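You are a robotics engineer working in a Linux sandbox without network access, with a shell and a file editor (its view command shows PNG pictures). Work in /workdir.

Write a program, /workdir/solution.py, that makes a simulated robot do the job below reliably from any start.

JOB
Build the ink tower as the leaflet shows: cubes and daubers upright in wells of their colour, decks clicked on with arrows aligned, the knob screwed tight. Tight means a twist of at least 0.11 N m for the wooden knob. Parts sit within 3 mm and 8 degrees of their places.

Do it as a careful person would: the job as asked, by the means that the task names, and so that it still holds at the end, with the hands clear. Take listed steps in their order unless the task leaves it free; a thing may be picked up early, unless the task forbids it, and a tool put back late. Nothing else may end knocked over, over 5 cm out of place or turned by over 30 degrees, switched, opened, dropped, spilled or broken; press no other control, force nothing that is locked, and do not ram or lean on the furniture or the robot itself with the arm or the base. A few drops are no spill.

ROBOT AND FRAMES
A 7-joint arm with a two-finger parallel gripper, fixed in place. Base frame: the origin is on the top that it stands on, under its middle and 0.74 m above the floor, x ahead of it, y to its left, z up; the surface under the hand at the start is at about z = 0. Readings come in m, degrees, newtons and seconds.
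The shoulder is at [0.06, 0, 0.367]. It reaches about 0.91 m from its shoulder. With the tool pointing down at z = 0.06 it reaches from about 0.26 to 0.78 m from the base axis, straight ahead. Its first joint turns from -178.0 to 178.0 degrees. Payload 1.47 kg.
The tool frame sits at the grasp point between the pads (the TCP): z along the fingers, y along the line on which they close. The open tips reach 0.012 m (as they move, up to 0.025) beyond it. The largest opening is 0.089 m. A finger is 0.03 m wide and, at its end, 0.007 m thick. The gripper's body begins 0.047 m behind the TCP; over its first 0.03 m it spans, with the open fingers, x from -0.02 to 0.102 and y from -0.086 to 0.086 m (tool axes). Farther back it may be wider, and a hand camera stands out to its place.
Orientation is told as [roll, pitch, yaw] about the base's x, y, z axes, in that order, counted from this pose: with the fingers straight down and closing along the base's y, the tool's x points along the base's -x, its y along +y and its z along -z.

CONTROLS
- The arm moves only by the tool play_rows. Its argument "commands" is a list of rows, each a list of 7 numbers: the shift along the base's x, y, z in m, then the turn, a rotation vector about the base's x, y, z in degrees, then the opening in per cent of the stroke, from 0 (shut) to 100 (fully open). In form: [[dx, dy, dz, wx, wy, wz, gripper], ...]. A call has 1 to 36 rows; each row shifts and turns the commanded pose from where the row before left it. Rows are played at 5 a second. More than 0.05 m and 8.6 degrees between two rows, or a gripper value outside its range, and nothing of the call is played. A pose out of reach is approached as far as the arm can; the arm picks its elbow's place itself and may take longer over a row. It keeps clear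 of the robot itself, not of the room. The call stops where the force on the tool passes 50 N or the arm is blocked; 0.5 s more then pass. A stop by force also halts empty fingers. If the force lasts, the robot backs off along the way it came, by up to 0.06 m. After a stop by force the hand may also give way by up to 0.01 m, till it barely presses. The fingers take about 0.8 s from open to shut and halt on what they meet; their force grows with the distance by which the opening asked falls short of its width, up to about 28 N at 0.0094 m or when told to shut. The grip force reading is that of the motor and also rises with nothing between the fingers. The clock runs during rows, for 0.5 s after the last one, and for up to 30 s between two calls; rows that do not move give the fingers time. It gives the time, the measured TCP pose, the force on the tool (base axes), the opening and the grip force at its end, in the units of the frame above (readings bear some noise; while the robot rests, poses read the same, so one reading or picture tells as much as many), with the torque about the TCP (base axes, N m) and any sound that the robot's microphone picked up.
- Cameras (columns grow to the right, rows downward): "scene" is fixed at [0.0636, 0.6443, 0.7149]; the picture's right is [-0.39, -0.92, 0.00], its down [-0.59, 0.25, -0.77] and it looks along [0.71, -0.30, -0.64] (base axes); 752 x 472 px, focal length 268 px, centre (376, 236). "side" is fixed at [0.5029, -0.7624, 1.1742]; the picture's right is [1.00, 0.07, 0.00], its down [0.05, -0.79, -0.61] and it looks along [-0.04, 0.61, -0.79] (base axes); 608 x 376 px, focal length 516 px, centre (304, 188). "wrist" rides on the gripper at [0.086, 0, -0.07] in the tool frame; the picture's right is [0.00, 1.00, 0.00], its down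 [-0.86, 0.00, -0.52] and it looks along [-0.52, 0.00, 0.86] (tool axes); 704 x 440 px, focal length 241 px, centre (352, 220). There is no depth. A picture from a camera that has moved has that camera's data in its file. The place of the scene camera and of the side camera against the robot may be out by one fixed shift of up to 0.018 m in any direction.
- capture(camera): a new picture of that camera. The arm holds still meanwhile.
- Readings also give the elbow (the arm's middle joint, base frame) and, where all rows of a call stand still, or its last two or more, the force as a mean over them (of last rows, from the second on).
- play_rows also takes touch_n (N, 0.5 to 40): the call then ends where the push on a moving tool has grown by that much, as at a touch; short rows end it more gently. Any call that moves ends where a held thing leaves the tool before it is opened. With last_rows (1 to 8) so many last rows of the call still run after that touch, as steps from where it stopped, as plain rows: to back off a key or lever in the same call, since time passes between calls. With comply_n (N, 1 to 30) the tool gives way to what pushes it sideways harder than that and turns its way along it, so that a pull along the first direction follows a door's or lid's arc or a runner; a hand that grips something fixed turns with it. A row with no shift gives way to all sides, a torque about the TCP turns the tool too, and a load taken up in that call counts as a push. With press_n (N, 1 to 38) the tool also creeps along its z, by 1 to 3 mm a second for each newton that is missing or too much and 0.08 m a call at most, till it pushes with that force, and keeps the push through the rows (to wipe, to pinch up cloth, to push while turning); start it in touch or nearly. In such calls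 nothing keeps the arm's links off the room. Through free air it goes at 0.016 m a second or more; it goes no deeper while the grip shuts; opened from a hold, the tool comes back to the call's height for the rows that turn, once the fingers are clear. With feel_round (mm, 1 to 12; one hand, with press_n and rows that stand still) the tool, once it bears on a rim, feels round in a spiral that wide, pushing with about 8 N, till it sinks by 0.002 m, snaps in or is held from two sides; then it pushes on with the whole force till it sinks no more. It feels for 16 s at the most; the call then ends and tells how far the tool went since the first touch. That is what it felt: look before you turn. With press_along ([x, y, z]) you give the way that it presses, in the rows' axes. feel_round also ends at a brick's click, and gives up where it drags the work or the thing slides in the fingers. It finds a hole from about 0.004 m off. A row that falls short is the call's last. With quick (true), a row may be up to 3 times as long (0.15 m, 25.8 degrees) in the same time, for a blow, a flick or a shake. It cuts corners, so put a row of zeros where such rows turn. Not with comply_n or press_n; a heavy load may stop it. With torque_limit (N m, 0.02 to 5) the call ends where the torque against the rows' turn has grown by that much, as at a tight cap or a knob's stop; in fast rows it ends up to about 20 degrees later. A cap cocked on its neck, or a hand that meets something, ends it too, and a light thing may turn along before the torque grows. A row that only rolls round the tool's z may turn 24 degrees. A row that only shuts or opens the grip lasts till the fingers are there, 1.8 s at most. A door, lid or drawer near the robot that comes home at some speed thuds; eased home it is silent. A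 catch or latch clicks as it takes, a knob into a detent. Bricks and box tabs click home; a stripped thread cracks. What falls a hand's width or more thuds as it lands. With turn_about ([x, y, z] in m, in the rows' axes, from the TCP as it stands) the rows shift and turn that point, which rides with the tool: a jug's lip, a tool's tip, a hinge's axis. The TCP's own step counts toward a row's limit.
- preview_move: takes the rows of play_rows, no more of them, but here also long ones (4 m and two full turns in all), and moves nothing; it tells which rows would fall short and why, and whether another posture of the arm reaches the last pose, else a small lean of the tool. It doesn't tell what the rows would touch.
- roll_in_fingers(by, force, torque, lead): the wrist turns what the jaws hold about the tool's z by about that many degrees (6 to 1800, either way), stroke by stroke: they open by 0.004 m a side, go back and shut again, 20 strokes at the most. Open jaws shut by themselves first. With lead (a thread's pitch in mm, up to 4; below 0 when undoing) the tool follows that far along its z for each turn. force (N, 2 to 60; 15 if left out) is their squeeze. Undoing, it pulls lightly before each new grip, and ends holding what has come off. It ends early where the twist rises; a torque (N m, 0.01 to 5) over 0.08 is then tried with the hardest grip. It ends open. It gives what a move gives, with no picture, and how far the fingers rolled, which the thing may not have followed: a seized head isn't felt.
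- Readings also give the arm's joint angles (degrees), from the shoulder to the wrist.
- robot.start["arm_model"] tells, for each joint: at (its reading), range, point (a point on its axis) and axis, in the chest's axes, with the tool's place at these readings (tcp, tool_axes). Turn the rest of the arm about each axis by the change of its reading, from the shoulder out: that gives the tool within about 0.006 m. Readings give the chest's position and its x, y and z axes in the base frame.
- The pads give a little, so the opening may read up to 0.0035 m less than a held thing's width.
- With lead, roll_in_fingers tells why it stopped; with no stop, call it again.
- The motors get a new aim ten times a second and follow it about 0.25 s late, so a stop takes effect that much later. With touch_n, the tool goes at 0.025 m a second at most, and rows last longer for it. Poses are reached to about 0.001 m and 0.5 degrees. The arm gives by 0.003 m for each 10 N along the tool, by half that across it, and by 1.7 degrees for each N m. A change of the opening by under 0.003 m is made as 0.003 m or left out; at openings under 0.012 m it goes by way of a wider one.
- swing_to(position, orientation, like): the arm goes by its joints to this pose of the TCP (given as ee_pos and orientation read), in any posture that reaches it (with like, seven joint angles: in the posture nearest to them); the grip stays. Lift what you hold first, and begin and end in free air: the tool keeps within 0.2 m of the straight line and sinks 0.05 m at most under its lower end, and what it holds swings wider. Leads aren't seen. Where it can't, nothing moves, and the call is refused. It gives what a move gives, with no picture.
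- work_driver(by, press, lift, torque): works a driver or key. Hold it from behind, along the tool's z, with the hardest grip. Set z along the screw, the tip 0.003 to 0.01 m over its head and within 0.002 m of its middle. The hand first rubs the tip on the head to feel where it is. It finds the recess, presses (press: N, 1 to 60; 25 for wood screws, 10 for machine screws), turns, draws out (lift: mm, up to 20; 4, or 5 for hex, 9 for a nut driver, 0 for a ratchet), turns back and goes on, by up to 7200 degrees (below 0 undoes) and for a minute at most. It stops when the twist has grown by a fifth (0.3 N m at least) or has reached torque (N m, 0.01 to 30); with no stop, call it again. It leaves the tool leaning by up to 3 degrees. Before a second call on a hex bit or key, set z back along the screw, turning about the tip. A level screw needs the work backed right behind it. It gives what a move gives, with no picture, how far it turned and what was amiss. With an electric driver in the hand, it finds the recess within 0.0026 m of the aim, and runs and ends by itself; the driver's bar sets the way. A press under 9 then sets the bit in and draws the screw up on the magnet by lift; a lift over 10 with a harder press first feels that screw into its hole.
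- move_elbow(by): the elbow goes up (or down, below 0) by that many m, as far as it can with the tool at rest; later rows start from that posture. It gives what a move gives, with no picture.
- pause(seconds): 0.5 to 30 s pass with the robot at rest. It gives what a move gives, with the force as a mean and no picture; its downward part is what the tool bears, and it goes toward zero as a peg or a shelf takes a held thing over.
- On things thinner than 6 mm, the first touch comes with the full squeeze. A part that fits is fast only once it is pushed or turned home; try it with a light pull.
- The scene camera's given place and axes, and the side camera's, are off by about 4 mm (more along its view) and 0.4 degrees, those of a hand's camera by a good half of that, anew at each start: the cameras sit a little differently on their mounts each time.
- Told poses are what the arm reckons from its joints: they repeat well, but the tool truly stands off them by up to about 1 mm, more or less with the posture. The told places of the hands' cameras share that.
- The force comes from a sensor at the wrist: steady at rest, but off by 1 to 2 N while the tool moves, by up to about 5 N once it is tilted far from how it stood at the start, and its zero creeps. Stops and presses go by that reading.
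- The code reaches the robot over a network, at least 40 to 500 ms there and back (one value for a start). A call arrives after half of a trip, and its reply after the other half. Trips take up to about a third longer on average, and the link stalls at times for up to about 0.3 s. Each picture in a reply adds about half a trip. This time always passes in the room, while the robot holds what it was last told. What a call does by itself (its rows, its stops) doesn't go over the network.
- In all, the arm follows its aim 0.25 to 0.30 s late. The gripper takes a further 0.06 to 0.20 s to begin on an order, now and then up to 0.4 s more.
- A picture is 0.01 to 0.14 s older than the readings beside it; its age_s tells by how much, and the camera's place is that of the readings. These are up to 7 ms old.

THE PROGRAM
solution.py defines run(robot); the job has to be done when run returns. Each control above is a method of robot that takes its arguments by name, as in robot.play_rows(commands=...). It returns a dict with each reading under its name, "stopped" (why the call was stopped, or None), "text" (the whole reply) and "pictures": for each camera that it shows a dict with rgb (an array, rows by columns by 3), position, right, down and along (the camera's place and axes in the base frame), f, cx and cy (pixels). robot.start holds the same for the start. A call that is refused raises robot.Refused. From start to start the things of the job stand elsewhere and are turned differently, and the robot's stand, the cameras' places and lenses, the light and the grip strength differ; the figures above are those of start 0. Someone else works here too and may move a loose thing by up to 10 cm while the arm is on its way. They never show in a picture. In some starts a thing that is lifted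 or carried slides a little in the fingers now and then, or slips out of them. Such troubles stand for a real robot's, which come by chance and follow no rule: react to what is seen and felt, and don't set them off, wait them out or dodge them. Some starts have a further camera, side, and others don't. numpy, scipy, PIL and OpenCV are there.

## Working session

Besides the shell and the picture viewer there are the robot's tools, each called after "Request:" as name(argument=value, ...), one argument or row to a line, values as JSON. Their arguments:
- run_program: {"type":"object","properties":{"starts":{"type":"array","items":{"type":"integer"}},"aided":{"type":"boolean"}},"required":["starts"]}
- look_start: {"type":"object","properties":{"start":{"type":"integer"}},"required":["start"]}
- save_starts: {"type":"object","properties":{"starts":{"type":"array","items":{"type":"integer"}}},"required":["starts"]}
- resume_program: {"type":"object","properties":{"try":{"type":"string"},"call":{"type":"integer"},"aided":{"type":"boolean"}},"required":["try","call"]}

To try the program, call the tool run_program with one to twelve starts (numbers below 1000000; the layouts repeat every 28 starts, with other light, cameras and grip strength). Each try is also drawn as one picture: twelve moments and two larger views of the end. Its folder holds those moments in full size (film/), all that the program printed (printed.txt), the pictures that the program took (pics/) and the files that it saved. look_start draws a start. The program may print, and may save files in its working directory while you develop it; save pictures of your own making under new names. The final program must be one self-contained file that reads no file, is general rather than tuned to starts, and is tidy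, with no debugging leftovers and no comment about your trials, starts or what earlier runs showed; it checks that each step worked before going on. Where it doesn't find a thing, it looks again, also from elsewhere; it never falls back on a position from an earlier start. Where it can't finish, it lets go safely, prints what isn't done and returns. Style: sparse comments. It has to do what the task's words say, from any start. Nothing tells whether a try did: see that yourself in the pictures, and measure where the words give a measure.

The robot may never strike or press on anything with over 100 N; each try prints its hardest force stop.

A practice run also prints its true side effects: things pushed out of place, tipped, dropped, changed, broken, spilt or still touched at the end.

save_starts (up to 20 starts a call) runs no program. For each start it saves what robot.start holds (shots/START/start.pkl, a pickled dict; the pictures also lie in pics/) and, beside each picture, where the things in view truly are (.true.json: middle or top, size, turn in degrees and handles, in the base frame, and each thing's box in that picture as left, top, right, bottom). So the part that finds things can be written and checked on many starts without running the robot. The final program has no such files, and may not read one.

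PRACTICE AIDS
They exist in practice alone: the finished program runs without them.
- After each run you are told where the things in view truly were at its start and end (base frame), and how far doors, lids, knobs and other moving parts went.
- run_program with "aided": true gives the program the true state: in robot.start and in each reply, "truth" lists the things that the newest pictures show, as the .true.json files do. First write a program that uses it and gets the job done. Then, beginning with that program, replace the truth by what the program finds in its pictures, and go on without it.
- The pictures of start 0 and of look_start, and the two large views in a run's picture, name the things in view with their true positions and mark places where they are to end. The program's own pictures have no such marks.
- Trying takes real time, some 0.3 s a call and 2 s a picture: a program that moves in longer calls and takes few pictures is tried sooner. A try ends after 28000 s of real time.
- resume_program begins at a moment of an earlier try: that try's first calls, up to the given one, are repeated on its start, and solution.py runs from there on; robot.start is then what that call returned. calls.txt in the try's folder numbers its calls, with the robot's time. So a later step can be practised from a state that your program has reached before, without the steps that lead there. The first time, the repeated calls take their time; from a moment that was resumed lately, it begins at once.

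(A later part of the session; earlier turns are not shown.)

```bash
cd /workdir; cat src/e_scene.py
```

```text
# ---------------------------------------------------------------- the things on the table

# width: between the fingers; hold: the heights between which the part has that width; tips: the
# fingertips' height in an upright grip; depth: how far the part sinks into its place;
# repeat: its symmetry in degrees, 0 if it is round; inks: the colours it comes in.
Kind = namedtuple('Kind', 'name width hold tips depth repeat inks')
CUBE = Kind('cube', 0.032, (0.002, 0.019), 0.0085, 0.006, 90, INKS)
DAUBER = Kind('dauber', 0.0177, (0.002, 0.029), 0.013, 0.009, 0, ['pink', 'red', 'green', 'blue'])
KNOB = Kind('knob', 0.03, (0.014, 0.025), 0.012, 0.009, 0, ['wood'])
DECK = Kind('deck', 0.018, (0.015, 0.04), 0.02, 0.008, 360, None)


def yaw_of(t):
    """The heading of a standing or a fallen part."""
    return heading(t[:3, 2 if abs(t[2, 2]) < 0.7 else 0])


class Part:
    """A part, its pose if known, and the place in the tower where it belongs."""

    def __init__(self, name, kind, model, place=None):
        self.name, self.kind, self.model, self.place = name, kind, model, place
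        self.is_deck = kind.name == 'deck'
        self.pose = self.last_seen = None
        self.tumbled = False

    def lose(self):
        """From now on it may lie in any way."""
        self.pose, self.tumbled = None, True

    def middle(self):
        return apply(self.pose, self.model.centre)

    def facing(self, v, ends=True):
        """Normals of the faces that lie nearest to these directions, in the part's frame."""
        side = v * (1, 1, 0)
        if self.kind.repeat:
            side = side * (np.arange(3) == abs(side).argmax(-1)[..., None])
        normal = np.where(ends & (abs(v[..., 2:]) > norm(side)[..., None]), v * UP, side)
        return normal / norm(normal)[..., None]

    def upper_face(self, up):
        """The face that comes uppermost once the part is let go."""
        return UP + 0 * up if self.is_deck else self.facing(up)

    def laid(self, rot, middle):
        """Rotations and middles, brought to rest on the table."""
        up = self.upper_face(rot[:, 2])
        height = -(up @ (self.model.hull - self.model.centre).T).min(1)
        return align(np.einsum('nij,nj->ni', rot, up), UP) @ rot, np.c_[middle[:, :2], height]

    def settled(self, t):
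        """The pose in which the part comes to rest if it is let go just over the table."""
        rot, middle = self.laid(t[None, :3, :3], apply(t, self.model.centre)[None])
        return pose(middle[0], rot[0]) @ pose(-self.model.centre)

    def core(self):
        """Points round what comes between the fingers."""
        ring = (rectangle if self.kind.repeat else circle)(self.kind.width / 2)
        return np.array([(x, y, z) for x, y in ring for z in (self.kind.hold if self.is_deck else (0, self.model.high[2]))])

    def patch(self):
        """Points where the pads can get a hold."""
        across = np.linspace(-0.4, 0.4, 5) * self.kind.width if self.kind.repeat else [0]
        return np.array([(x, y, z) for x in across for y in across for z in np.linspace(*self.kind.hold, 12)])

    def spheres(self):
        """Rows of x, y, z, radius that stand in for the part while it is carried."""
        low, high = self.model.low + 0.003, self.model.high - 0.003
        xs, ys = (np.linspace(low[k], high[k], int((high - low)[k] / 0.026) + 2) for k in (0, 1))
        zs = (low[2], high[2]) if self.tumbled and not self.is_deck else low[2:]
        return np.array([(x, y, z, 0.003) for x in xs for y in ys for z in zs])


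def tower_parts():
    """The base, and the other parts in the leaflet's order."""
    base = Part('tower base', DECK._replace(hold=(0.025, 0.05)), deck_model(['pink', 'orange', 'red', 'purple'], 15, 51, 59))
    middle = Part('cube deck', DECK, deck_model(['yellow', 'green', 'teal', 'blue'], 5, 41, 49), UP * 0.051)
    top = Part('dauber deck', DECK._replace(hold=(0.025, 0.055), tips=0.028), deck_model(DAUBER.inks, 5, 56, 66, True), UP * 0.092)
    knob = Part('knob', KNOB, knob_model(), UP * 0.149)
    parts = []
    for level, floor, kind, model, above in ((base, 0.015, CUBE, cube_model, middle), (middle, 0.056, CUBE, cube_model, top),
                                             (top, 0.097, DAUBER, dauber_model, knob)):
        parts += [Part(f'{ink} {kind.name}', kind, model(ink), np.r_[corner * WELL_PITCH, floor])
                  for ink, corner in zip(level.model.inks, CORNERS)] + [above]
    return base, parts


def find_leaflet(views):
    """The pose of the backdrop: a white board whose foot and sides border on bare table."""
    cell = 0.005
    grid = SHOULDER * (1, 1, 0) + np.stack([*np.meshgrid(*[np.arange(-1, 1, cell)] * 2), np.zeros((400, 400))], -1)
    ground, raised = (np.float32(np.clip(sum(v.paleness(grid + UP * z) for v in views), -1, 1)) for z in (0, 0.03))
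    near = np.stack(np.meshgrid(*[np.arange(-56, 57) * cell] * 2), -1)
    best = -np.inf, None
    for yaw in np.arange(0, 360, 2.0):
        back, side = np.moveaxis(near @ turn(2, yaw)[:2, :2], -1, 0)
        foot = np.sign(back) * (abs(back) < 0.025) * (abs(side) < 0.21)
        ends = np.sign(0.21 - abs(side)) * (abs(back - 0.016) < 0.015) * (abs(abs(side) - 0.21) < 0.05)
        score = sum(cv2.filter2D(layer, -1, np.float32(kernel / abs(kernel).sum()))
                    for layer, kernel in ((ground, foot), (raised, ends)))
        score[grid[..., :2] @ turn(2, yaw)[:2, 0] < 0.15] = -np.inf
        at = np.unravel_index(score.argmax(), score.shape)
        if score[at] > best[0]:
            best = score[at], pose(grid[at], turn(2, yaw) @ turn(0, 90))
    return best[1]


class Scene:
    """What is known to stand where."""

    def __init__(self):
        self.tower, self.loose = tower_parts()
        self.stand = stand_model(), np.eye(4)
        self.backdrop = []

    def bodies(self, *skip):
        return [(p.model, p.pose) for p in [self.tower] + self.loose
                if p.pose is not None and p not in skip] + self.backdrop

    def occluders(self, *skip):
        return self.bodies(*skip) + [self.stand]

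    def missing(self):
        return [p for p in [self.tower] + self.loose if p.pose is None]

    def distance(self, points, *skip):
        """How far these points are from the known things, up to 0.1 m."""
        nearest = np.full(points.shape[:-1], 0.1)
        for model, t in self.bodies(*skip):
            near = norm(points - apply(t, model.centre)) < model.radius + 0.1
            if near.any():
                nearest[near] = np.minimum(nearest[near], model.distance(apply(inverse(t), points[near])))
        return nearest

    def build_in(self, part):
        self.loose.remove(part)
        self.tower.model = self.tower.model.plus(part.model, part.place)
        if part.is_deck:
            self.tower.kind = DECK._replace(hold=np.add(part.kind.hold, part.place[2]))

    def at_turn_of(self, part):
        """The scene as it will be when a part is due."""
        scene = copy.copy(self)
        scene.tower, scene.loose = copy.copy(self.tower), list(self.loose)
        while scene.loose[0] is not part:
            scene.build_in(scene.loose[0])
        return scene

    def identify(self, part, view, poses, reach):
        """The best pose of a part near these, its likeness, and the share of its edges that show."""
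        model, others = part.model, self.occluders(part)
        score, t = view.match(model, poses, reach, others)
        if score is None or score < 0.3:
            return t, score, 0.0
        if part.is_deck and len(poses) > 1:
            t = view.match(model, [t @ pose(rot=turn(2, yaw)) for yaw in (-5, 0, 5)], 0.005, others)[1]
        t, share = view.fit(model, t, (5, 5, 0, 0, 0, 8 if part.kind.repeat else 0), others, reaches=(3, 2, 1.5))
        score = view.match(model, [t], 0, others)[0]
        if part.kind.inks and view.ink_at(model, t, others, part.kind.inks) != model.inks[0]:
            return t, 0.0, 0.0
        return t, score, share

    def vacant(self, part, t):
        """Whether a part could be there, given the other things."""
        middle = apply(t, part.model.centre) * (1, 1, 0) + UP * 0.004
        radius = min(part.model.high[0], 0.045) - 0.005
        return self.distance(middle[None], part)[0] > radius and stand_distance(middle) > radius

    def candidates(self, part, views):
        """Rated upright poses of a part, the rating being its likeness in the two best views."""
        deck, found, tried = part.is_deck, [], []
        others = self.occluders(part)
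        seeds = [(view, point) for view in views for point in view.seeds(part.model, others, 2 if deck else 4)]
        for view, point in sorted(seeds, key=lambda seed: norm(seed[0].camera[:3, 3] - seed[1])):
            if any(norm(point[:2] - p) < part.model.high[0] + 0.005 for p in tried):
                continue
            poses = [pose(point * (1, 1, 0), turn(2, yaw)) for yaw in range(0, part.kind.repeat or 1, 15)]
            t, score, share = self.identify(part, view, poses, 0.03 if deck else 0.015)
            if score is None or score < 0.55 or not self.vacant(part, t):
                continue
            tried.append(t[:2, 3])
            scores = [v.match(part.model, [t], 0.008, others)[0] for v in views
                      if v is not view and v.sees(part.model, t) > 0.7]
            second = max([s for s in scores if s is not None], default=score - 0.05)
            found.append(((score + second) / 2 + 0.15 * (share - 0.6), part, t))
        return found

    def find(self, parts, views):
        """Search whole pictures for standing parts, the large ones first."""
        found = []
        for kinds in (['deck'], ['cube'], ['dauber', 'knob']):
            rated = [c for p in parts if p.kind.name in kinds and not p.tumbled for c in self.candidates(p, views)]
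            for rating, part, t in sorted(rated, key=lambda c: -c[0]):
                if rating > (0.68 if kinds == ['deck'] else 0.7) and part not in found and self.vacant(part, t):
                    part.pose = part.last_seen = t
                    found.append(part)
                    LOG('      found', part.name, '%.2f' % rating, t[:3, 3]) if len(views) < 4 or rating < .8 else 0  #D

    def hunt(self, part, views, point, allowed):
        things = [(p.model, p.pose) for p in [self.tower] + self.loose if p.pose is not None and p is not part]
        return Hunt(part.model, views, things, self.backdrop + [self.stand], point, allowed)

    def likeness(self, part, t, views):
        scores = [view.match(part.model, [t], 0.003, self.occluders(part))[0] for view in views]
        return np.median([s for s in scores if s is not None] or [0])

    def glimpse(self, part, view, tried):
        """Where a picture seems to show a part in any pose, other than at these points; None if nowhere."""
        def fresh(points):
            return np.all([norm(points) < 1.1] + [norm((points - p)[:, :2]) > 0.03 for p in tried], 0)

        score, t = self.hunt(part, [view], view.ground(view.centre), fresh).best()
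        LOG('      glimpse', part.name, apply(t, part.model.centre) * 1000, '%.4f %.2f' % (score, self.likeness(part, t, [view])))  #D
        return apply(t, part.model.centre) if score > 0 and self.likeness(part, t, [view]) > 0.55 else None

    def find_tumbled(self, part, views, point):
        """Work out how a part lies near a point: flat on the table, or propped on something."""
        hunt = self.hunt(part, views, point, lambda points: norm((points - point)[:, :2]) < 0.08)
        (flat_score, flat), (free_score, free) = hunt.best(part.laid), hunt.best()
        propped = self.distance(apply(free, part.model.edges[:, :3]), part).min() < 0.004 and free_score > 1.1 * flat_score
        t = free if propped else flat
        LOG('      hunt', part.name, len(views), 'flat %.4f %.0f free %.4f %.0f' % (flat_score, arc(flat[2, 2]), free_score, arc(free[2, 2])), propped, apply(t, part.model.centre) * 1000, 'like %.2f' % self.likeness(part, t, views))  #D
        if max(flat_score, free_score) > 0 and self.likeness(part, t, views) > 0.6:
            part.tumbled = propped or t[2, 2] < 0.9
            part.pose = part.last_seen = t

    def at_home(self, part):
        """Whether a part that was found askew sits in its place after all, or just over it."""
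        off = inverse(self.tower.pose @ pose(part.place)) @ part.pose
        raised = part.kind.depth + 0.002 if part.kind is KNOB else 0.003
        return norm(off[:2, 3]) < 0.003 and -0.003 < off[2, 3] < raised and arc(off[2, 2]) < 8 \
            and abs(wrap(heading(off[:, 0]), part.kind.repeat or 1)) < 8

    def confirm(self, part, view, reach=0.008):
        """Refine a part's pose: True if it shows there, False if it doesn't, None if out of sight."""
        if view.sees(part.model, part.pose) < 0.45:
            return None
        if part.tumbled:
            return self.likeness(part, part.pose, [view]) > 0.5
        t, score, share = self.identify(part, view, [part.pose], reach)
        LOG('      confirm', part.name, 'score %.2f share %.2f' % (score or -1, share), (t - part.pose)[:2, 3] * 1000) if (score or 0) + 0.4 * share < 0.95 else 0  #D
        if score is None:
            return None
        if score + 0.4 * share < 0.82:
            return False
        part.pose = part.last_seen = t
        return True

    def update(self, view, around, *skip):
        """Check the things near a point, and find those that are no longer where they were."""
        near = [p for p in [self.tower] + self.loose
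                if p.pose is not None and p not in skip and norm(p.pose[:2, 3] - around[:2]) < 0.2]
        measured = self.tower.pose
        doubtful = [p for p in near if self.confirm(p, view) is False]
        self.find(doubtful + self.missing(), [view])
        if measured is not None and norm((self.tower.pose - measured)[:3, 3]) < 0.005:
            self.tower.pose = measured
```

```bash
cd /workdir; cat src/f_motion.py
```

```text
# ---------------------------------------------------------------- planning

# A way to stand at a part: the tool's pose there, the pose it comes from, and the posture for that.
Stance = namedtuple('Stance', 'cost tool hover posture')
EASY = 220
EASY_SEAT = 175
LEAN_COST = 4
TILTS = np.arange(-55.0, 56.0)


def cheapest(stances):
    return sorted(filter(None, stances), key=lambda s: s.cost)


def best_posture(tool, like, pull=0.1):
    """The cost of the most natural posture for a tool pose, and that posture."""
    last_joint = np.arange(-174.0, 175.0, 1.5)
    for fine in (False, True):
        q = postures(tool, last_joint)
        if not len(q):
            return np.inf, None
        # With the upper arm upright, joints 1 and 3 trade angles too fast for the coarse steps.
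        shoulder = 1 if fine else np.clip(abs(q[:, 1]) / 25, 0.02, 1)
        clearance = self_clearance(*arm_frames(q))
        cost = shoulder * (abs(q[:, 2]) + 0.5 * abs(wrap(q[:, 0] - heading(tool[:3, 3] - SHOULDER)))) + 0.3 * abs(q[:, 4])
        cost += 4 * np.maximum(q[:, 3] - 172, 0) + 4 * np.maximum(48 - q[:, 3], 0) + np.maximum(abs(q[:, 6]) - 155, 0)
        cost += 3 * np.maximum(-20 - q[:, 5], 0)
        cost += np.where(clearance < 0.008, np.inf, 3000 * np.maximum(0.03 - clearance, 0))
        change = abs(q - like)
        k = (cost + pull * (change.sum(1) - (1 - shoulder) * change[:, [0, 2]].sum(1))).argmin()
        last_joint = q[k, 6] + np.linspace(-1.5, 1.5, 121)
    return cost[k], q[k]


def best_stroke(tool, way, like):
    """The cost of coming straight in to a tool pose, and postures along the way."""
    costs, chain = [], [like]
    for share, pull in ((1, 0.1), (0.5, 1.5), (0, 1.5)):
        cost, q = best_posture(shifted(tool, way * share), chain[-1], pull)
        if cost == np.inf or (share < 1 and abs(q - chain[-1])[4:].max() > 60):
            return np.inf, None
        costs.append(cost + 25 * max(q[3] - 176, 0))
        chain.append(q)
    return (np.mean(costs) + max(costs)) / 2 + 0.08 * abs(chain[1] - like).sum(), np.array(chain[1:])


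def pose_of(q):
    _, rot, tcp = arm_frames(q[None])
    return pose(tcp[0], rot[0])


def above(point, height, yaw, tilt=0.0, reach=(0.3, 0.6)):
    """A tool pose over a point, drawn into the ring that the arm reaches with ease."""
    out = (point - SHOULDER) * (1, 1, 0)
    return tool_pose(SHOULDER * (1, 1, 0) + out * np.clip(norm(out), *reach) / norm(out) + UP * height, yaw, tilt)


def attitude(tool):
    """The yaw and tilt of a tool pose."""
    yaw = heading(tool[:3, 1]) - 90
    along = turn(2, -yaw) @ tool[:3, 2]
    return yaw, np.degrees(np.arctan2(-along[0], -along[2]))


def spheres_at(links_rot_tcp, balls):
    _, rot, tcp = links_rot_tcp
    return tcp[:, None] + np.einsum('nij,kj->nki', rot, balls[:, :3])


def girth(part, grasp):
    """A part's width between the fingers."""
    return np.ptp(part.core() @ grasp[1, :3])


def spread_for(part, grasp):
    """The opening with which the fingers go round a part."""
    return girth(part, grasp) + 0.014


def squared(part, grasp):
    """A part's pose in the tool frame once the jaws have squared it."""
    centre, rot = part.core().mean(0), grasp[:3, :3]
    rot = align(rot @ part.facing(rot[1], not part.is_deck), np.eye(3)[1]) @ rot
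    return pose(apply(grasp, centre) * (1, 0, 1), rot) @ pose(-centre)


def grips(part, t):
    """Tool poses that take an upright part at pose t from straight above."""
    height = part.kind.tips + tip_reach(part.kind.width)
    return [t @ tool_pose(UP * height, yaw) for yaw in range(0, 360, 90 if part.kind.repeat else 30)]


def ways_down(part, grasp, offsets=np.zeros((1, 3))):
    """For offsets of a held part in the fingers, and all TILTS: the cost of resting it on the table so."""
    up = (turn(1, TILTS) @ DOWN)[:, 2]
    own = up @ grasp[:3, :3]
    face, balls = part.upper_face(own), hand_spheres(girth(part, grasp))
    off = arc((own * face).sum(1))
    hand = (up @ balls[:, :3].T - balls[:, 3] - 0.005 * (balls[:, 3] > 0.008)).min(1)
    gap = hand - (up @ apply(grasp, part.model.hull).T).min(1) - offsets @ up.T
    cost = LEAN_COST * arc(face[:, 2]) + 8 * off + 0.6 * abs(TILTS) + 20000 * np.maximum(0.004 - gap, 0)
    return np.where((off < 13) & (gap > 0.001), cost, np.inf)


def holds(part, yaw, tilt):
    """Tool poses in one attitude whose pads hold a part as it lies: the best costs, one pose and its shifts."""
    tool = tool_pose(apply(part.pose, part.core().mean(0)), yaw, tilt)
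    found = inverse(tool) @ part.pose
    grasp = squared(part, found)
    skew, width = arc(found[1, :3] @ grasp[1, :3]), girth(part, grasp)
    balls = hand_spheres(width)
    lowest = (apply(tool, balls[:, :3])[:, 2] - balls[:, 3])[balls[:, 3] < 0.008].min()
    shifts = np.array([(x, 0, z) for x in np.arange(-0.021, 0.022, 0.003) for z in np.arange(-0.012, 0.019, 0.003)])
    shifts = (shifts - UP * tip_reach(width)) @ tool[:3, :3].T
    shifts[:, 2] = np.maximum(shifts[:, 2], 0.003 - lowest)
    offsets = -shifts @ tool[:3, :3]
    x, _, z = np.moveaxis(apply(grasp, part.patch()) + offsets[:, None], -1, 0)
    covered = ((abs(x) < 0.014) & (abs(z - tip_reach(width) + 0.015) < 0.014)).mean(1)
    cost = 350 * np.maximum(0.55 - covered, 0) + 1500 * abs(offsets[:, 0]) + 2.5 * skew + 0.9 * abs(tilt) + 120 * abs(grasp[1, 2])
    cost += ways_down(part, grasp, offsets).min(1) + np.where((covered < 0.2) | (skew > 32), np.inf, 0)
    best = np.argsort(cost)[:min(30, np.isfinite(cost).sum())]
    return cost[best], tool, shifts[best]


def following(tool, part, before):
    """A grip that was planned for a part's former pose, moved along with the part."""
    yaw = wrap(yaw_of(part.pose) - yaw_of(before), part.kind.repeat or 1e-9)
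    return pose(part.middle(), turn(2, yaw)) @ shifted(tool, -apply(before, part.model.centre))


def load_of(part, grasp):
    balls = part.spheres()
    return np.c_[apply(grasp, balls[:, :3]), balls[:, 3]]


class Planner:
    """Finds stances and ways that keep clear of the things in a scene."""

    def __init__(self, scene):
        self.scene = scene
        self.failed = []

    def crowding(self, tool, balls, *skip, shifts=np.zeros(3)):
        """The cost of having the hand there, or at each of some shifts; inf if it would touch something."""
        points, radii = apply(tool, balls[:, :3]) + shifts[..., None, :], balls[:, 3]
        body = radii > 0.008
        gap, lifted = (self.scene.distance(points + UP * z, *skip) - radii for z in (0, 0.005))
        gap = np.where(body, np.minimum(gap, points[..., 2] - radii), gap)
        stand = (stand_distance(points) - radii).min(-1)
        tight = (1 - np.where(body, gap / 0.018, lifted / 0.007)).max(-1)
        touches = (gap < np.where(body, 0.003, 0.001)).any(-1) | (stand < 0.018)
        return np.where(touches, np.inf, 250 * np.maximum(tight, 0) ** 2 + 6000 * np.maximum(0.032 - stand, 0))

    def stance(self, part, tool, grasp, like, seat=False):
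        """The best way in to a tool pose that takes, leaves or seats a part; None if there is none."""
        opening = part.kind.width + 0.008 if seat else spread_for(part, grasp)
        balls = np.vstack([hand_spheres(opening), hand_spheres(girth(part, squared(part, grasp)))])
        loaded = balls if seat else np.vstack([balls, load_of(part, grasp)])
        tight = self.crowding(tool, balls, part)
        if tight == np.inf or not len(postures(tool)):
            return None
        habit = 150 * sum(abs(tool - t).max() < 0.02 for t in self.failed)
        out = (tool[:3, 3] - SHOULDER) * (1, 1, 0)
        sideways = (out - tool[:3, 1] * (out @ tool[:3, 1])) / norm(out) * np.sign(0.45 - norm(out))
        ways = [UP * 0.09, UP * 0.085 + sideways * 0.03, UP * 0.06 + sideways * 0.06]
        if abs(tool[2, 2]) < 0.99:
            ways.append(-tool[:3, 2] * 0.09)
        best = None
        for k, way in enumerate(ways[:1] if seat else ways):
            on_way = max(self.crowding(shifted(tool, way * 0.12), balls, part),
                         self.crowding(tool, loaded, part, shifts=np.outer((0.3, 0.5, 0.75, 1), way)).max())
            effort, chain = best_stroke(tool, way, like) if on_way < np.inf else (np.inf, None)
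            if chain is None:
                continue
            links = arm_frames(chain)[0]
            if norm(links[0] - links[-1]).max() > 0.2 or (self.scene.distance(links, part) - LINK_RADII).min() < 0.015:
                continue
            cost = float(max(tight, on_way)) + effort + habit + 20 * (k > 0)
            if best is None or cost < best.cost:
                best = Stance(cost, tool, shifted(tool, way), chain[0])
            if on_way <= tight + 20 and effort < 60:
                break
        return best

    def picks(self, part, t, like):
        """Stances that take an upright part at pose t from straight above, the best first."""
        return cheapest(self.stance(part, tool, inverse(tool) @ t, like) for tool in grips(part, t))

    def all_picks(self, part, like):
        """Stances that take a part in any grip, the best first; the more upright it can then be set down, the better."""
        options = [holds(part, yaw_of(part.pose) + yaw, sign * tilt) for yaw in range(0, 360, 15)
                   for tilt in (0, 15, 25, 33, 40, 47, 54) for sign in (1, -1)[:1 + (tilt > 0)]]
        found = []
        for cost, tool, shifts in sorted((o for o in options if len(o[0])), key=lambda o: o[0][0]):
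            if len(found) >= 4 and found[3].cost < cost[0] + 120:
                break
            balls = hand_spheres(spread_for(part, inverse(tool) @ part.pose))
            if part.is_deck:
                points = apply(inverse(part.pose), apply(tool, balls[:, :3]) + shifts[:, None])
                cost = np.where((part.model.distance(points) - balls[:, 3]).min(1) > 0.002, cost, np.inf)
            total = cost + self.crowding(tool, balls, part, shifts=shifts)
            k = total.argmin()
            tool = shifted(tool, shifts[k])
            stance = self.stance(part, tool, inverse(tool) @ part.pose, like) if total[k] < np.inf else None
            found = cheapest(found + [stance and stance._replace(cost=stance.cost + cost[k])])
        return found

    def seats(self, part, like, grasp=None):
        """Stances that put a part into its place, the best first; a deck's grasp leaves only one."""
        t = self.scene.tower.pose @ pose(part.place)
        tools = [t @ inverse(grasp)] if part.is_deck and grasp is not None else grips(part, t)
        found = filter(None, (self.stance(part, tool, inverse(tool) @ t, like, seat=True) for tool in tools))
        return cheapest(s._replace(cost=s.cost + 400 * (s.tool[:2, 0] @ (t - self.scene.tower.pose)[:2, 3])
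                                   + (part.kind is KNOB) * max(s.posture[6] - 30, 0)) for s in found)

    def hardest_seat(self, shift=np.zeros(3), enough=np.inf):
        """The cost of the hardest place that is still to be filled, if the tower were shifted."""
        hardest, like = 0.0, best_posture(above(self.scene.tower.pose[:3, 3], 0.2, 180), np.zeros(7))[1]
        for part in self.scene.loose:
            scene = self.scene.at_turn_of(part)
            scene.tower.pose, scene.loose = shifted(scene.tower.pose, shift), []
            hardest = max(hardest, min((s.cost for s in Planner(scene).seats(part, like)), default=np.inf))
            if hardest >= enough:
                break
        return hardest

    def slides_freely(self, shift):
        """Whether the tower can be shifted just above the table."""
        tower = self.scene.tower
        rim = apply(tower.pose, tower.spheres()[:, :3])
        points = rim + np.linspace(0, 1, 16)[:, None, None] * shift
        gap = np.minimum(self.scene.distance(points, tower), stand_distance(points)).min(1)
        return (gap > min(gap[0] - 0.001, 0.012)).all()

    def tower_shifts(self):
        """Free shifts that bring the tower to where it is easier to build on, the shortest first."""
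        grid = np.stack(np.meshgrid(*[np.arange(-0.16, 0.161, 0.01)] * 2, [0]), -1).reshape(-1, 3)
        out = norm((self.scene.tower.pose[:3, 3] + grid - SHOULDER)[:, :2])
        grid = grid[(out > 0.28) & (out < 0.58) & (norm(grid) > 0.015)]
        wanted, tried = max(min(self.hardest_seat() - 40, 2 * EASY), 0), []
        for shift in grid[np.argsort(norm(grid))]:
            if len(tried) < 20 and all(norm(shift - other) > 0.025 for other in tried) and self.slides_freely(shift):
                tried.append(shift)
                if self.hardest_seat(shift, wanted) < wanted:
                    yield shift

    def passable(self, a, b, balls, held, widening):
        """Whether the arm can go by its joints from one posture to another, its clearances widening from the ends."""
        frames = arm_frames(np.linspace(a, b, int(abs(b - a).max() / 3) + 4))
        points = spheres_at(frames, balls)
        things = np.minimum((self.scene.distance(points, held) - balls[:, 3]).min(1),
                            (self.scene.distance(frames[0], held) - LINK_RADII).min(1))
        itself = np.minimum((stand_distance(points) - balls[:, 3]).min(1), self_clearance(*frames))
        height = (points[..., 2] - balls[:, 3]).min(1)
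        gone, left = (norm(points - points[k]).max(1) for k in (0, -1))
        return all((gap > np.minimum(np.minimum(gap[0] + slope * gone, gap[-1] + slope * left), wanted) - 0.004).all()
                   for gap, slope, wanted in ((things, widening, 0.028), (itself, 0, 0.03), (height, 0.1, 0.085)))

    def raised(self, q, by, ease, balls, held):
        """A higher posture, drawn by ease (0 to 1) towards an upright tool at a handy reach; None if there is none."""
        tool = pose_of(q)
        yaw, tilt = attitude(tool)
        tool = above(tool[:3, 3], min(tool[2, 3] + by, 0.4), yaw, tilt * (1 - ease), (0.14 + 0.2 * ease, 0.86 - 0.36 * ease))
        effort, posture = best_posture(tool, q, 0.6)
        return posture if effort < np.inf and self.crowding(tool, balls, held) < np.inf else None

    def route(self, start, goal, balls, held):
        """A clear chain of postures to a goal, with few and low stops; None if there is none."""
        stops = [self.raised(q, by, ease, balls, held) for by, ease in ((0.05, 0.45), (0.06, 0), (0.1, 0.65), (0.17, 0.9), (0.25, 1))
                 for q in (start, goal)]
        for widening in (0.1, 0.02):
            chains, unreached = [[start]], [q for q in stops if q is not None]
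            for chain in chains:
                if self.passable(chain[-1], goal, balls, held, widening):
                    return chain[1:] + [goal]
                clear = [self.passable(chain[-1], q, balls, held, widening) for q in unreached]
                chains += [chain + [q] for q, ok in zip(unreached, clear) if ok]
                unreached = [q for q, ok in zip(unreached, clear) if not ok]
        return None


# ---------------------------------------------------------------- the robot

class Arm:
    """The robot's readings, its moves and what it holds."""

    def __init__(self, robot, planner):
        self.robot, self.planner = robot, planner
        self.opening = STROKE
        self.held = self.grasp = None
        self.correction, self.offsets = np.eye(4), []
        self.read(robot.start)
        self.aim = self.tool

    def read(self, reply):
        self.reply, self.width, self.q = reply, reply['width'], np.array(reply['joint angles'])
        self.tool = pose(reply['ee_pos'], Rotation.from_euler('xyz', reply['orientation'], degrees=True).as_matrix() @ DOWN)
        if reply['stopped']:
            self.aim = self.tool
        if self.held:
            part = self.held
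            part.pose = part.last_seen = self.tool @ self.grasp
            if self.width < 0.008 or 'left the tool' in (reply['stopped'] or ''):
                self.held = None
                part.lose()
                raise Trouble(f'the {part.name} slipped out of the fingers')

    def spheres(self):
        balls = hand_spheres(np.clip(self.width, 0.01, STROKE))
        return np.vstack([balls, load_of(self.held, self.grasp)]) if self.held else balls

    def rows(self, goal, step):
        shift = goal[:3, 3] - self.aim[:3, 3]
        roll = Rotation.from_matrix(goal[:3, :3] @ self.aim[:3, :3].T).as_rotvec(degrees=True)
        count = int(np.clip(np.ceil(max(norm(shift) / step, norm(roll) / 8)), 1, 34))
        return [np.r_[shift / count, roll / count, min(100 * self.opening / STROKE, 100)].tolist()] * count

    def play(self, rows, **options):
        self.read(self.robot.play_rows(commands=rows, **options))
        LOG('      play', self.tool[:3, 3] * 1000, (self.tool - self.aim)[:3, 3] * 1000, self.width, self.reply['ft_force'], options or '', (self.reply['stopped'] or '')[:70], self.reply.get('heard', ''))  #D

    def move(self, goal, step=0.025, slack=0.003):
        """Go straight to a pose and settle there."""
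        for _ in range(2):
            rows, self.aim = self.rows(goal, step), goal
            self.play(rows + self.rows(goal, 1) * 2)
            if norm((self.tool - goal)[:3, 3]) < slack:
                return
            self.aim = self.tool
            if self.reply['stopped']:
                break
        raise Trouble('the arm fell short of its aim')

    def feel(self, shift, step, force):
        """Shift the tool till it meets this force; tells whether it did."""
        start, goal = self.aim, shifted(self.aim, shift)
        rows, self.aim = self.rows(goal, step), goal
        self.play(rows, touch_n=force)
        if self.reply['stopped']:
            self.aim = shifted(start, shift * ((self.tool - start)[:3, 3] @ shift) / (shift @ shift))
        return bool(self.reply['stopped'])

    def press(self, force, count=5, roll=0.0, **options):
        """Push along the fingers for some rows, then ease off; tells what was heard."""
        self.aim = self.aim @ pose(rot=turn(2, roll))
        row = np.r_[0, 0, 0, self.aim[:3, 2] * roll / count, 0].tolist()
        self.play([row] * count, press_n=force, **options)
        heard = self.reply.get('heard', '')
        self.play([[0] * 7] * 3, press_n=1.5)
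        self.aim = self.aim @ pose((0, 0, (inverse(self.aim) @ self.tool)[2, 3]))
        return heard

    def set_fingers(self, opening):
        self.opening = opening
        self.play(self.rows(self.aim, 1))

    def reaches(self, goal):
        return 'fall short' not in self.robot.preview_move(commands=self.rows(goal, 0.02))['text']

    def swing(self, goal):
        """Go by the joints to a posture, in pieces that stay near their straight lines."""
        for _ in range(6):
            path = np.linspace(self.q, goal, 21)
            tcp = arm_frames(path)[2]
            stops = [k for k in range(20, 2, -1) if (k == 20 or k < 17 and abs(path[k, 5]) > 10)
                     and norm(tcp[:k + 1] - np.linspace(tcp[0], tcp[k], k + 1)).max() < 0.16
                     and tcp[:k + 1, 2].min() > tcp[[0, k], 2].min() - 0.035]
            reached = next((k for k in stops[::2] if self.swing_to(path[k])), None)
            if reached in (None, 20):
                break
        return reached == 20

    def swing_to(self, q):
        tool = pose_of(q)
        angles = Rotation.from_matrix(tool[:3, :3] @ DOWN).as_euler('xyz', degrees=True)
        try:
            reply = self.robot.swing_to(position=tool[:3, 3].tolist(), orientation=angles.tolist(), like=q.tolist())
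        except self.robot.Refused:
            LOG('      REFUSED', self.q.round(), q.round())  #D
            return False
        self.aim = tool
        LOG('      swing', tool[:3, 3] * 1000, np.round(attitude(tool)), q.round(), 'dq %.0f' % abs(reply['joint angles'] - q).max(), reply['time'], (reply['stopped'] or '')[:90], reply.get('heard', ''))  #D
        self.read(reply)
        if reply['stopped']:
            raise Trouble('the arm was stopped on its way')
        return True

    def trace(self, goal):
        """Take the tool by straight steps along the way that the joints would take to a posture."""
        for q in np.linspace(self.q, goal, int(abs(goal - self.q).max() / 20) + 2)[1:]:
            self.move(pose_of(q), slack=0.01)

    def travel(self, goal):
        chain = self.planner.route(self.q, goal, self.spheres(), self.held)
        if chain is None:
            raise Trouble('there is no clear way')
        for q in chain:
            if not self.swing(q):
                self.trace(q)

    def look(self):
        """A picture; its camera's place, less its steady offset, also tells where the tool has settled."""
        picture = self.robot.capture(camera='wrist')['pictures']['wrist']
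        axes = Rotation.from_matrix(np.c_[picture['right'], picture['down'], picture['along']]).as_matrix()
        tool = pose(picture['position'], axes) @ inverse(CAMERA_MOUNT)
        self.offsets.append((tool - self.tool)[:3, 3])
        self.tool = shifted(tool, -np.mean(self.offsets, 0))
        return View(picture, self.tool, self.correction, np.clip(self.width, 0.002, STROKE))
```

```bash
cd /workdir; sed -n 1,330p src/g_job.py
```

```text
# ---------------------------------------------------------------- the job

TIGHT = 0.22  # N m, twice the least that counts as tight


class Builder:
    """Finds the parts and puts them together."""

    def __init__(self, robot):
        self.scene = Scene()
        self.planner = Planner(self.scene)
        self.arm = Arm(robot, self.planner)
        self.table = np.zeros((0, 2))
        self.clarity = self.placed = self.site = None
        self.upset = False

    # ---- looking

    def view_from(self, point, height, yaw, opening=0.0):
        """A picture from over a point, from higher up if need be; None if the arm can't get there."""
        arm = self.arm
        if arm.width < opening - 0.005:
            arm.set_fingers(opening)
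        for z in np.arange(height, 0.42, 0.03):
            tool = above(point, z, yaw, reach=[np.interp(z, (0.08, 0.2), ends) for ends in ((0.24, 0.3), (0.72, 0.6))])
            effort, posture = best_posture(tool, arm.q)
            if effort < 150 and self.planner.crowding(shifted(tool, -UP * 0.012), arm.spheres(), arm.held) < 1:
                arm.travel(posture)
                return arm.look()
        return None

    def quarters(self, point):
        """Four yaws round the compass, from the side to which the wrist is turned."""
        return heading(point - SHOULDER) + np.array([48, 136, 224, 312])[::1 if self.arm.q[6] > 0 else -1]

    def survey(self):
        arm, scene = self.arm, self.scene
        views = [View(arm.robot.start['pictures']['wrist'], arm.tool)]
        arm.move(shifted(arm.tool, UP * max(0.36 - arm.tool[2, 3], 0)))
        point = above(arm.tool[:3, 3], 0, 0, reach=(0.33, 0.38))[:3, 3]
        views += filter(None, [self.view_from(point, 0.36, yaw) for yaw in self.quarters(point)])
        scene.backdrop = [(backdrop_model(), find_leaflet(views))]
        scene.find(scene.missing(), views)
        LOG('survey', scene.backdrop[0][1][:2, 3], heading(scene.backdrop[0][1][:, 0]), [p.name for p in scene.missing()])  #D

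    def calibrate(self):
        """Measure the hand camera's offset on the tower base."""
        arm, scene, tower = self.arm, self.scene, self.scene.tower
        self.search(tower)
        views = []
        for yaw, height in zip(self.quarters(tower.pose[:3, 3]), (0.2, 0.11, 0.17, 0.11)):
            view = self.view_from(tower.pose[:3, 3], height, yaw)
            if view is None:
                continue
            before = tower.pose
            if not scene.confirm(tower, view, 0.02) or (views and norm(tower.pose[:3, 3] - before[:3, 3]) > 0.015):
                tower.pose = None
                scene.find([tower], [view])
                raise Trouble('the tower base is not where it was seen')
            views.append(view)
        if len(views) < 3:
            raise Trouble('the tower base cannot be seen from enough sides')
        arm.correction, tower.pose = calibrate(views, tower.model, tower.pose)
        shares = [view.fit(tower.model, tower.pose, (0.5, 0.5, 0.5, 0, 0, 0.2), reaches=(1.5,))[1] for view in views]
        LOG('calibrated', arm.correction[:3, 3] * 1000, tower.pose[:2, 3] * 1000, np.array(shares))  #D
        if min(shares) < 0.45:
            raise Trouble('the views of the tower base disagree')
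        for part in scene.loose:
            if part.pose is not None:
                scene.confirm(part, max(views, key=lambda v: v.sees(part.model, part.pose)), 0.015)
        scene.find(scene.missing(), views)

    def outlooks(self, part):
        """Points, heights and yaws from which to search for a part."""
        scene = self.scene
        known = [p.last_seen[:3, 3] for p in [scene.tower] + scene.loose if p.last_seen is not None]
        chosen = [self.arm.tool[:3, 3] if part.last_seen is None else part.last_seen[:3, 3]]
        known += [np.r_[xy, 0] for xy in self.table]
        for _ in range(min(len(known), 5)):
            chosen.append(max(known, key=lambda p: min(norm((p - c)[:2]) for c in chosen)))
        for point in chosen[part.last_seen is None:]:
            for yaw in self.quarters(point)[[0, 2, 3] if point is not chosen[0] else slice(None)]:
                yield point, 0.22, yaw

    def search(self, part):
        """Look round till a part is found, standing or tumbled."""
        if part.pose is not None:
            return
        scene, views, tried = self.scene, [], []
        for point, height, yaw in self.outlooks(part):
            view = self.view_from(point, height, yaw)
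            if view is None:
                continue
            views = views[-1:] + [view]
            scene.find(scene.missing(), views)
            LOG('   search', part.name, [p.name for p in scene.missing()])  #D
            if part.pose is None and part is not scene.tower and len(tried) < 6:
                scene.update(view, point, self.arm.held)
                spot = scene.glimpse(part, view, tried)
                if spot is not None and part.pose is None:
                    tried.append(spot)
                    self.examine(part, spot)
            if part.pose is not None:
                return
        raise Trouble(f'the {part.name} is nowhere to be seen')

    def examine(self, part, point):
        """Look closely from all sides at a part that may lie in any way near a point."""
        scene, views = self.scene, []
        part.lose()
        for yaw in self.quarters(point):
            view = self.view_from(point - turn(2, yaw)[:, 0] * 0.04, point[2] + 0.04 + 1.2 * part.model.radius, yaw, STROKE)
            if view is not None and view.inside(view.project(point)[0], 15):
                scene.update(view, point)
                views.append(view)
        if len(views) > 1:
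            if scene.tower.pose is not None and norm((scene.tower.middle() - point)[:2]) < 0.13:
                self.measure_tower(max(views, key=lambda v: v.sees(scene.tower.model, scene.tower.pose)))
            scene.find_tumbled(part, views, point)

    def measure_tower(self, view):
        """Refine the tower's pose; False if it doesn't show where it was."""
        scene, tower = self.scene, self.scene.tower
        others = scene.occluders(tower)
        t, share = view.fit(tower.model, tower.pose, (2, 2, 0.7, 0, 0, 2), others)
        if share < 0.6:
            guess = view.match(tower.model, [tower.pose @ pose(rot=turn(2, a)) for a in (0, -4, 4)], 0.015, others)[1]
            t, share = max((t, share), view.fit(tower.model, guess, (3, 3, 0.7, 0, 0, 3), others), key=lambda fit: fit[1])
        LOG('   tower', (t[:3, 3] - tower.pose[:3, 3]) * 1000, 'z %.2f yaw %.2f share %.2f' % (t[2, 3] * 1000, wrap(heading(t[:, 0]) - heading(tower.pose[:, 0])), share))  #D
        if share < (0.45 if norm((t - tower.pose)[:2, 3]) < 0.003 else 0.55):
            score, t = view.match(tower.model, [tower.pose], 0.015, others)
            LOG('   tower match', score, (t[:3, 3] - tower.pose[:3, 3]) * 1000)  #D
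            return (score or 0) > 0.7 and norm((t - tower.pose)[:2, 3]) < 0.003
        tower.pose = tower.last_seen = shifted(t, UP * (np.clip(t[2, 3], -0.002, 0.002) - t[2, 3]))
        return True

    def locate_tower(self, view, *riders):
        """Measure the tower and tell so, or else find where it has been moved to."""
        tower = self.scene.tower
        if self.measure_tower(view):
            return True
        for part in (tower, *riders):
            part.pose = None
        self.scene.find([tower], [view])
        self.search(tower)
        return False

    # ---- choosing

    def direct_picks(self, part, t):
        """Upright grips after which a part can go straight into the tower."""
        picks = self.planner.picks(part, t, self.arm.q)
        if not part.is_deck:
            return picks
        pairs = [(pick, self.planner.seats(part, self.arm.q, inverse(pick.tool) @ t)) for pick in picks]
        return cheapest(pick._replace(cost=pick.cost + seats[0].cost / 2) for pick, seats in pairs if seats)

    def choose_pick(self, part, aside):
        """The stance in which to take a part, and whether it then has to be set down and taken anew."""
        direct = [] if part.tumbled or aside else self.direct_picks(part, part.pose)
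        if direct and direct[0].cost < EASY:
            return direct[0], False
        for pick in self.planner.all_picks(part, self.arm.q)[:8]:
            if direct and direct[0].cost < pick.cost + 60:
                break
            grasp = squared(part, inverse(pick.tool) @ part.pose)
            if self.planner.route(self.arm.q, pick.posture, hand_spheres(self.widest_opening(part, pick)), None) \
                    and (part is self.scene.tower or self.resting_place(part, grasp, pick.posture)):
                return pick, True
        if not direct:
            raise HemmedIn(f'there is no way to take the {part.name}')
        return direct[0], False

    def free_spots(self, part):
        """Some places on the table with room for a part, the best first."""
        hull = cv2.convexHull(np.float32(self.table))
        grid = np.stack(np.meshgrid(*[np.arange(-0.7, 0.7, 0.02)] * 2), -1).reshape(-1, 2)
        spots = np.array([(x, y, 0.004) for x, y in grid if cv2.pointPolygonTest(hull, (x, y), True) > -0.01])
        room = np.minimum(self.scene.distance(spots, part), self.scene.distance(spots, part, *self.scene.loose) - 0.02)
        room -= norm(part.model.high[:2])
        cost = 0.1 * norm(spots - part.middle()) + np.maximum(abs(norm((spots - SHOULDER)[:, :2]) - 0.45) - 0.12, 0)
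        order = np.argsort(cost - np.minimum(room, 0.08 if part.tumbled else 0.06))
        chosen = []
        for spot in spots[order][room[order] > 0.008]:
            if len(chosen) < 8 and all(norm(spot - other) > 0.05 for other in chosen):
                chosen.append(spot)
        return chosen

    def resting_place(self, part, grasp, like):
        """A stance that sets a held part down, as upright as can be, where it is easy to take anew."""
        cost = ways_down(part, grasp)[0]
        if cost.min() == np.inf:
            return None
        balls = np.vstack([hand_spheres(girth(part, grasp)), load_of(part, grasp)])
        for spot in self.free_spots(part):
            found = []
            for yaw in range(0, 360, 30):
                tool = tool_pose((0, 0, 0), yaw, TILTS[cost.argmin()])
                points = apply(tool @ grasp, part.model.hull)
                tool = shifted(tool, (spot - points.mean(0)) * (1, 1, 0) - UP * points[:, 2].min())
                found.append(self.planner.stance(part, tool, grasp, like))
            for stance in cheapest(found)[:3]:
                if self.planner.route(like, stance.posture, balls, part) and self.easy_to_take(part, stance.tool @ grasp):
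                    return stance
        return None

    def easy_to_take(self, part, t):
        """Whether a part let go at this pose could be taken upright, or else be turned further up."""
        before, part.pose = part.pose, part.settled(t)
        lean = arc(part.pose[2, 2])
        picks = self.planner.all_picks(part, self.arm.q) if lean > 45 else self.direct_picks(part, part.pose)
        part.pose = before
        return bool(picks) and picks[0].cost < (LEAN_COST * lean if lean > 45 else EASY)

    # ---- handling

    def go_to(self, stance):
        try:
            self.arm.travel(stance.posture)
        except Trouble:
            self.planner.failed.append(stance.tool)
            raise

    def widest_opening(self, part, stance):
        """An opening that has room over a part and hides little of it."""
        spread = spread_for(part, inverse(stance.tool) @ part.pose)
        return next((w for w in (spread + 0.025, spread + 0.012) if self.planner.crowding(stance.hover, hand_spheres(w)) < 40), spread)

    def pick(self, part, to_move=False):
        """Take a part up; tells whether it has to be set down and taken anew."""
        arm, scene = self.arm, self.scene
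        stance, aside = self.choose_pick(part, to_move)
        for _ in range(4):
            LOG('   pick', part.name, 'cost %.0f' % stance.cost, np.round(attitude(stance.tool)), (stance.hover - stance.tool)[:3, 3] * 1000, 'aside' if aside else '')  #D
            opening = self.widest_opening(part, stance)
            if arm.width > opening + 0.004:
                arm.set_fingers(opening)
            self.go_to(stance)
            if arm.width < opening - 0.004:
                arm.set_fingers(opening)
            view, before = arm.look(), part.pose
            if scene.confirm(part, view) is False:
                part.pose = None
            scene.update(view, before[:3, 3], part)
            if part.pose is None:
                raise Trouble(f'the {part.name} is not where it was seen')
            tool = following(stance.tool, part, before)
            LOG('   seen', (part.pose - before)[:3, 3] * 1000)  #D
            fresh = self.planner.stance(part, tool, inverse(tool) @ part.pose, arm.q)
            if fresh and abs(tool - stance.tool)[:3, 3].max() < 0.015 and abs(tool - stance.tool).max() < 0.3 \
                    and fresh.cost < stance.cost + 100:
                break
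            stance, aside = self.choose_pick(part, to_move)
        else:
            raise Trouble(f'the {part.name} does not keep still')
        self.grip(part, tool, fresh.hover)
        if not aside:
            self.measure_grasp()
        if part is not scene.tower:
            self.lift(part, (fresh.hover - tool)[:3, 3])
        return aside

    def grip(self, part, tool, hover):
        arm, found = self.arm, inverse(tool) @ part.pose
        arm.opening = spread_for(part, found)
        arm.move(shifted(tool, (hover - tool)[:3, 3] * 0.8))
        if not arm.reaches(tool):
            self.planner.failed.append(tool)
            raise Trouble(f'the arm cannot get at the {part.name} this way')
        arm.feel((tool - arm.aim)[:3, 3], 0.006, 7)
        grasp = squared(part, pose(apply(inverse(arm.tool), part.pose[:3, 3]), found[:3, :3]))
        if norm((arm.tool - tool)[:3, 3]) < 0.003:
            arm.set_fingers(0)
        least = 0.55 * girth(part, grasp) if part.tumbled else girth(part, grasp) - 0.0025
        if not least < arm.width < girth(part, found) + 0.003:
            self.planner.failed.append(tool)
            if part is not self.scene.tower:
                part.lose()
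            raise Trouble(f'the fingers did not get a proper hold of the {part.name}')
        arm.held, arm.grasp = part, grasp
        arm.read(arm.reply)

    def lift(self, part, way):
        """Lift the gripped part; one that has tumbled may have got stuck, or even gone home."""
        arm, goal = self.arm, shifted(self.arm.aim, way)
        home = part.tumbled and self.scene.at_home(part)
        if part.tumbled and arm.feel(way * 0.012 / norm(way), 0.001, 6):
            self.let_go(way)
            self.placed = part if home else None
            part.lose()
            raise Trouble(f'the {part.name} sticks where it lies')
        arm.move(goal)

    def fit_in_hand(self, view, drop, spread):
        """The held part's pose in the tool frame, sought this far down, and the share of its edges that show."""
        arm = self.arm
        t, share = view.fit(arm.held.model, shifted(arm.tool @ arm.grasp, -UP * drop), spread,
                            self.scene.occluders(arm.held), turn(2, attitude(arm.tool)[0]), (3, 2, 1.5))
        return inverse(arm.tool) @ t, share

    def measure_grasp(self):
        """See just where the gripped part, still on the table, sits between the fingers."""
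        arm = self.arm
        grasp, self.clarity = self.fit_in_hand(arm.look(), 0, (2, 0.3, 0, 0, 0, 0.3 if arm.held.kind.repeat else 0))
        LOG('   gripped', (grasp - arm.grasp)[:3, 3] * 1000, 'share %.2f' % self.clarity)  #D
        arm.grasp = grasp

    def follow_slide(self, view):
        """Allow for it if the held part has slid down in the fingers."""
        arm = self.arm
        fits = [self.fit_in_hand(view, drop, (0.2, 0.2, 1.5, 0, 0, 0)) for drop in (0, 0.003, 0.006, 0.009)]
        grasp, share = max(fits, key=lambda fit: fit[1])
        LOG('   in hand', (grasp - arm.grasp)[:3, 3] * 1000, 'share %.2f' % share, arm.width)  #D
        if (grasp - arm.grasp)[2, 3] > 0.0018 and share > max(0.25, 0.6 * self.clarity):
            arm.grasp[2, 3] = grasp[2, 3]
            arm.read(arm.reply)
            LOG('   SLID')  #D

    def let_go(self, way, gap=0.008):
        arm = self.arm
        arm.held = None
        arm.set_fingers(arm.width + gap)
        arm.move(shifted(arm.aim, way))

    def set_down(self):
        """Put the held part on the table, where it is easy to take."""
        arm, part = self.arm, self.arm.held
        for _ in range(3):
            stance = self.resting_place(part, arm.grasp, arm.q)
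            if stance is None:
```

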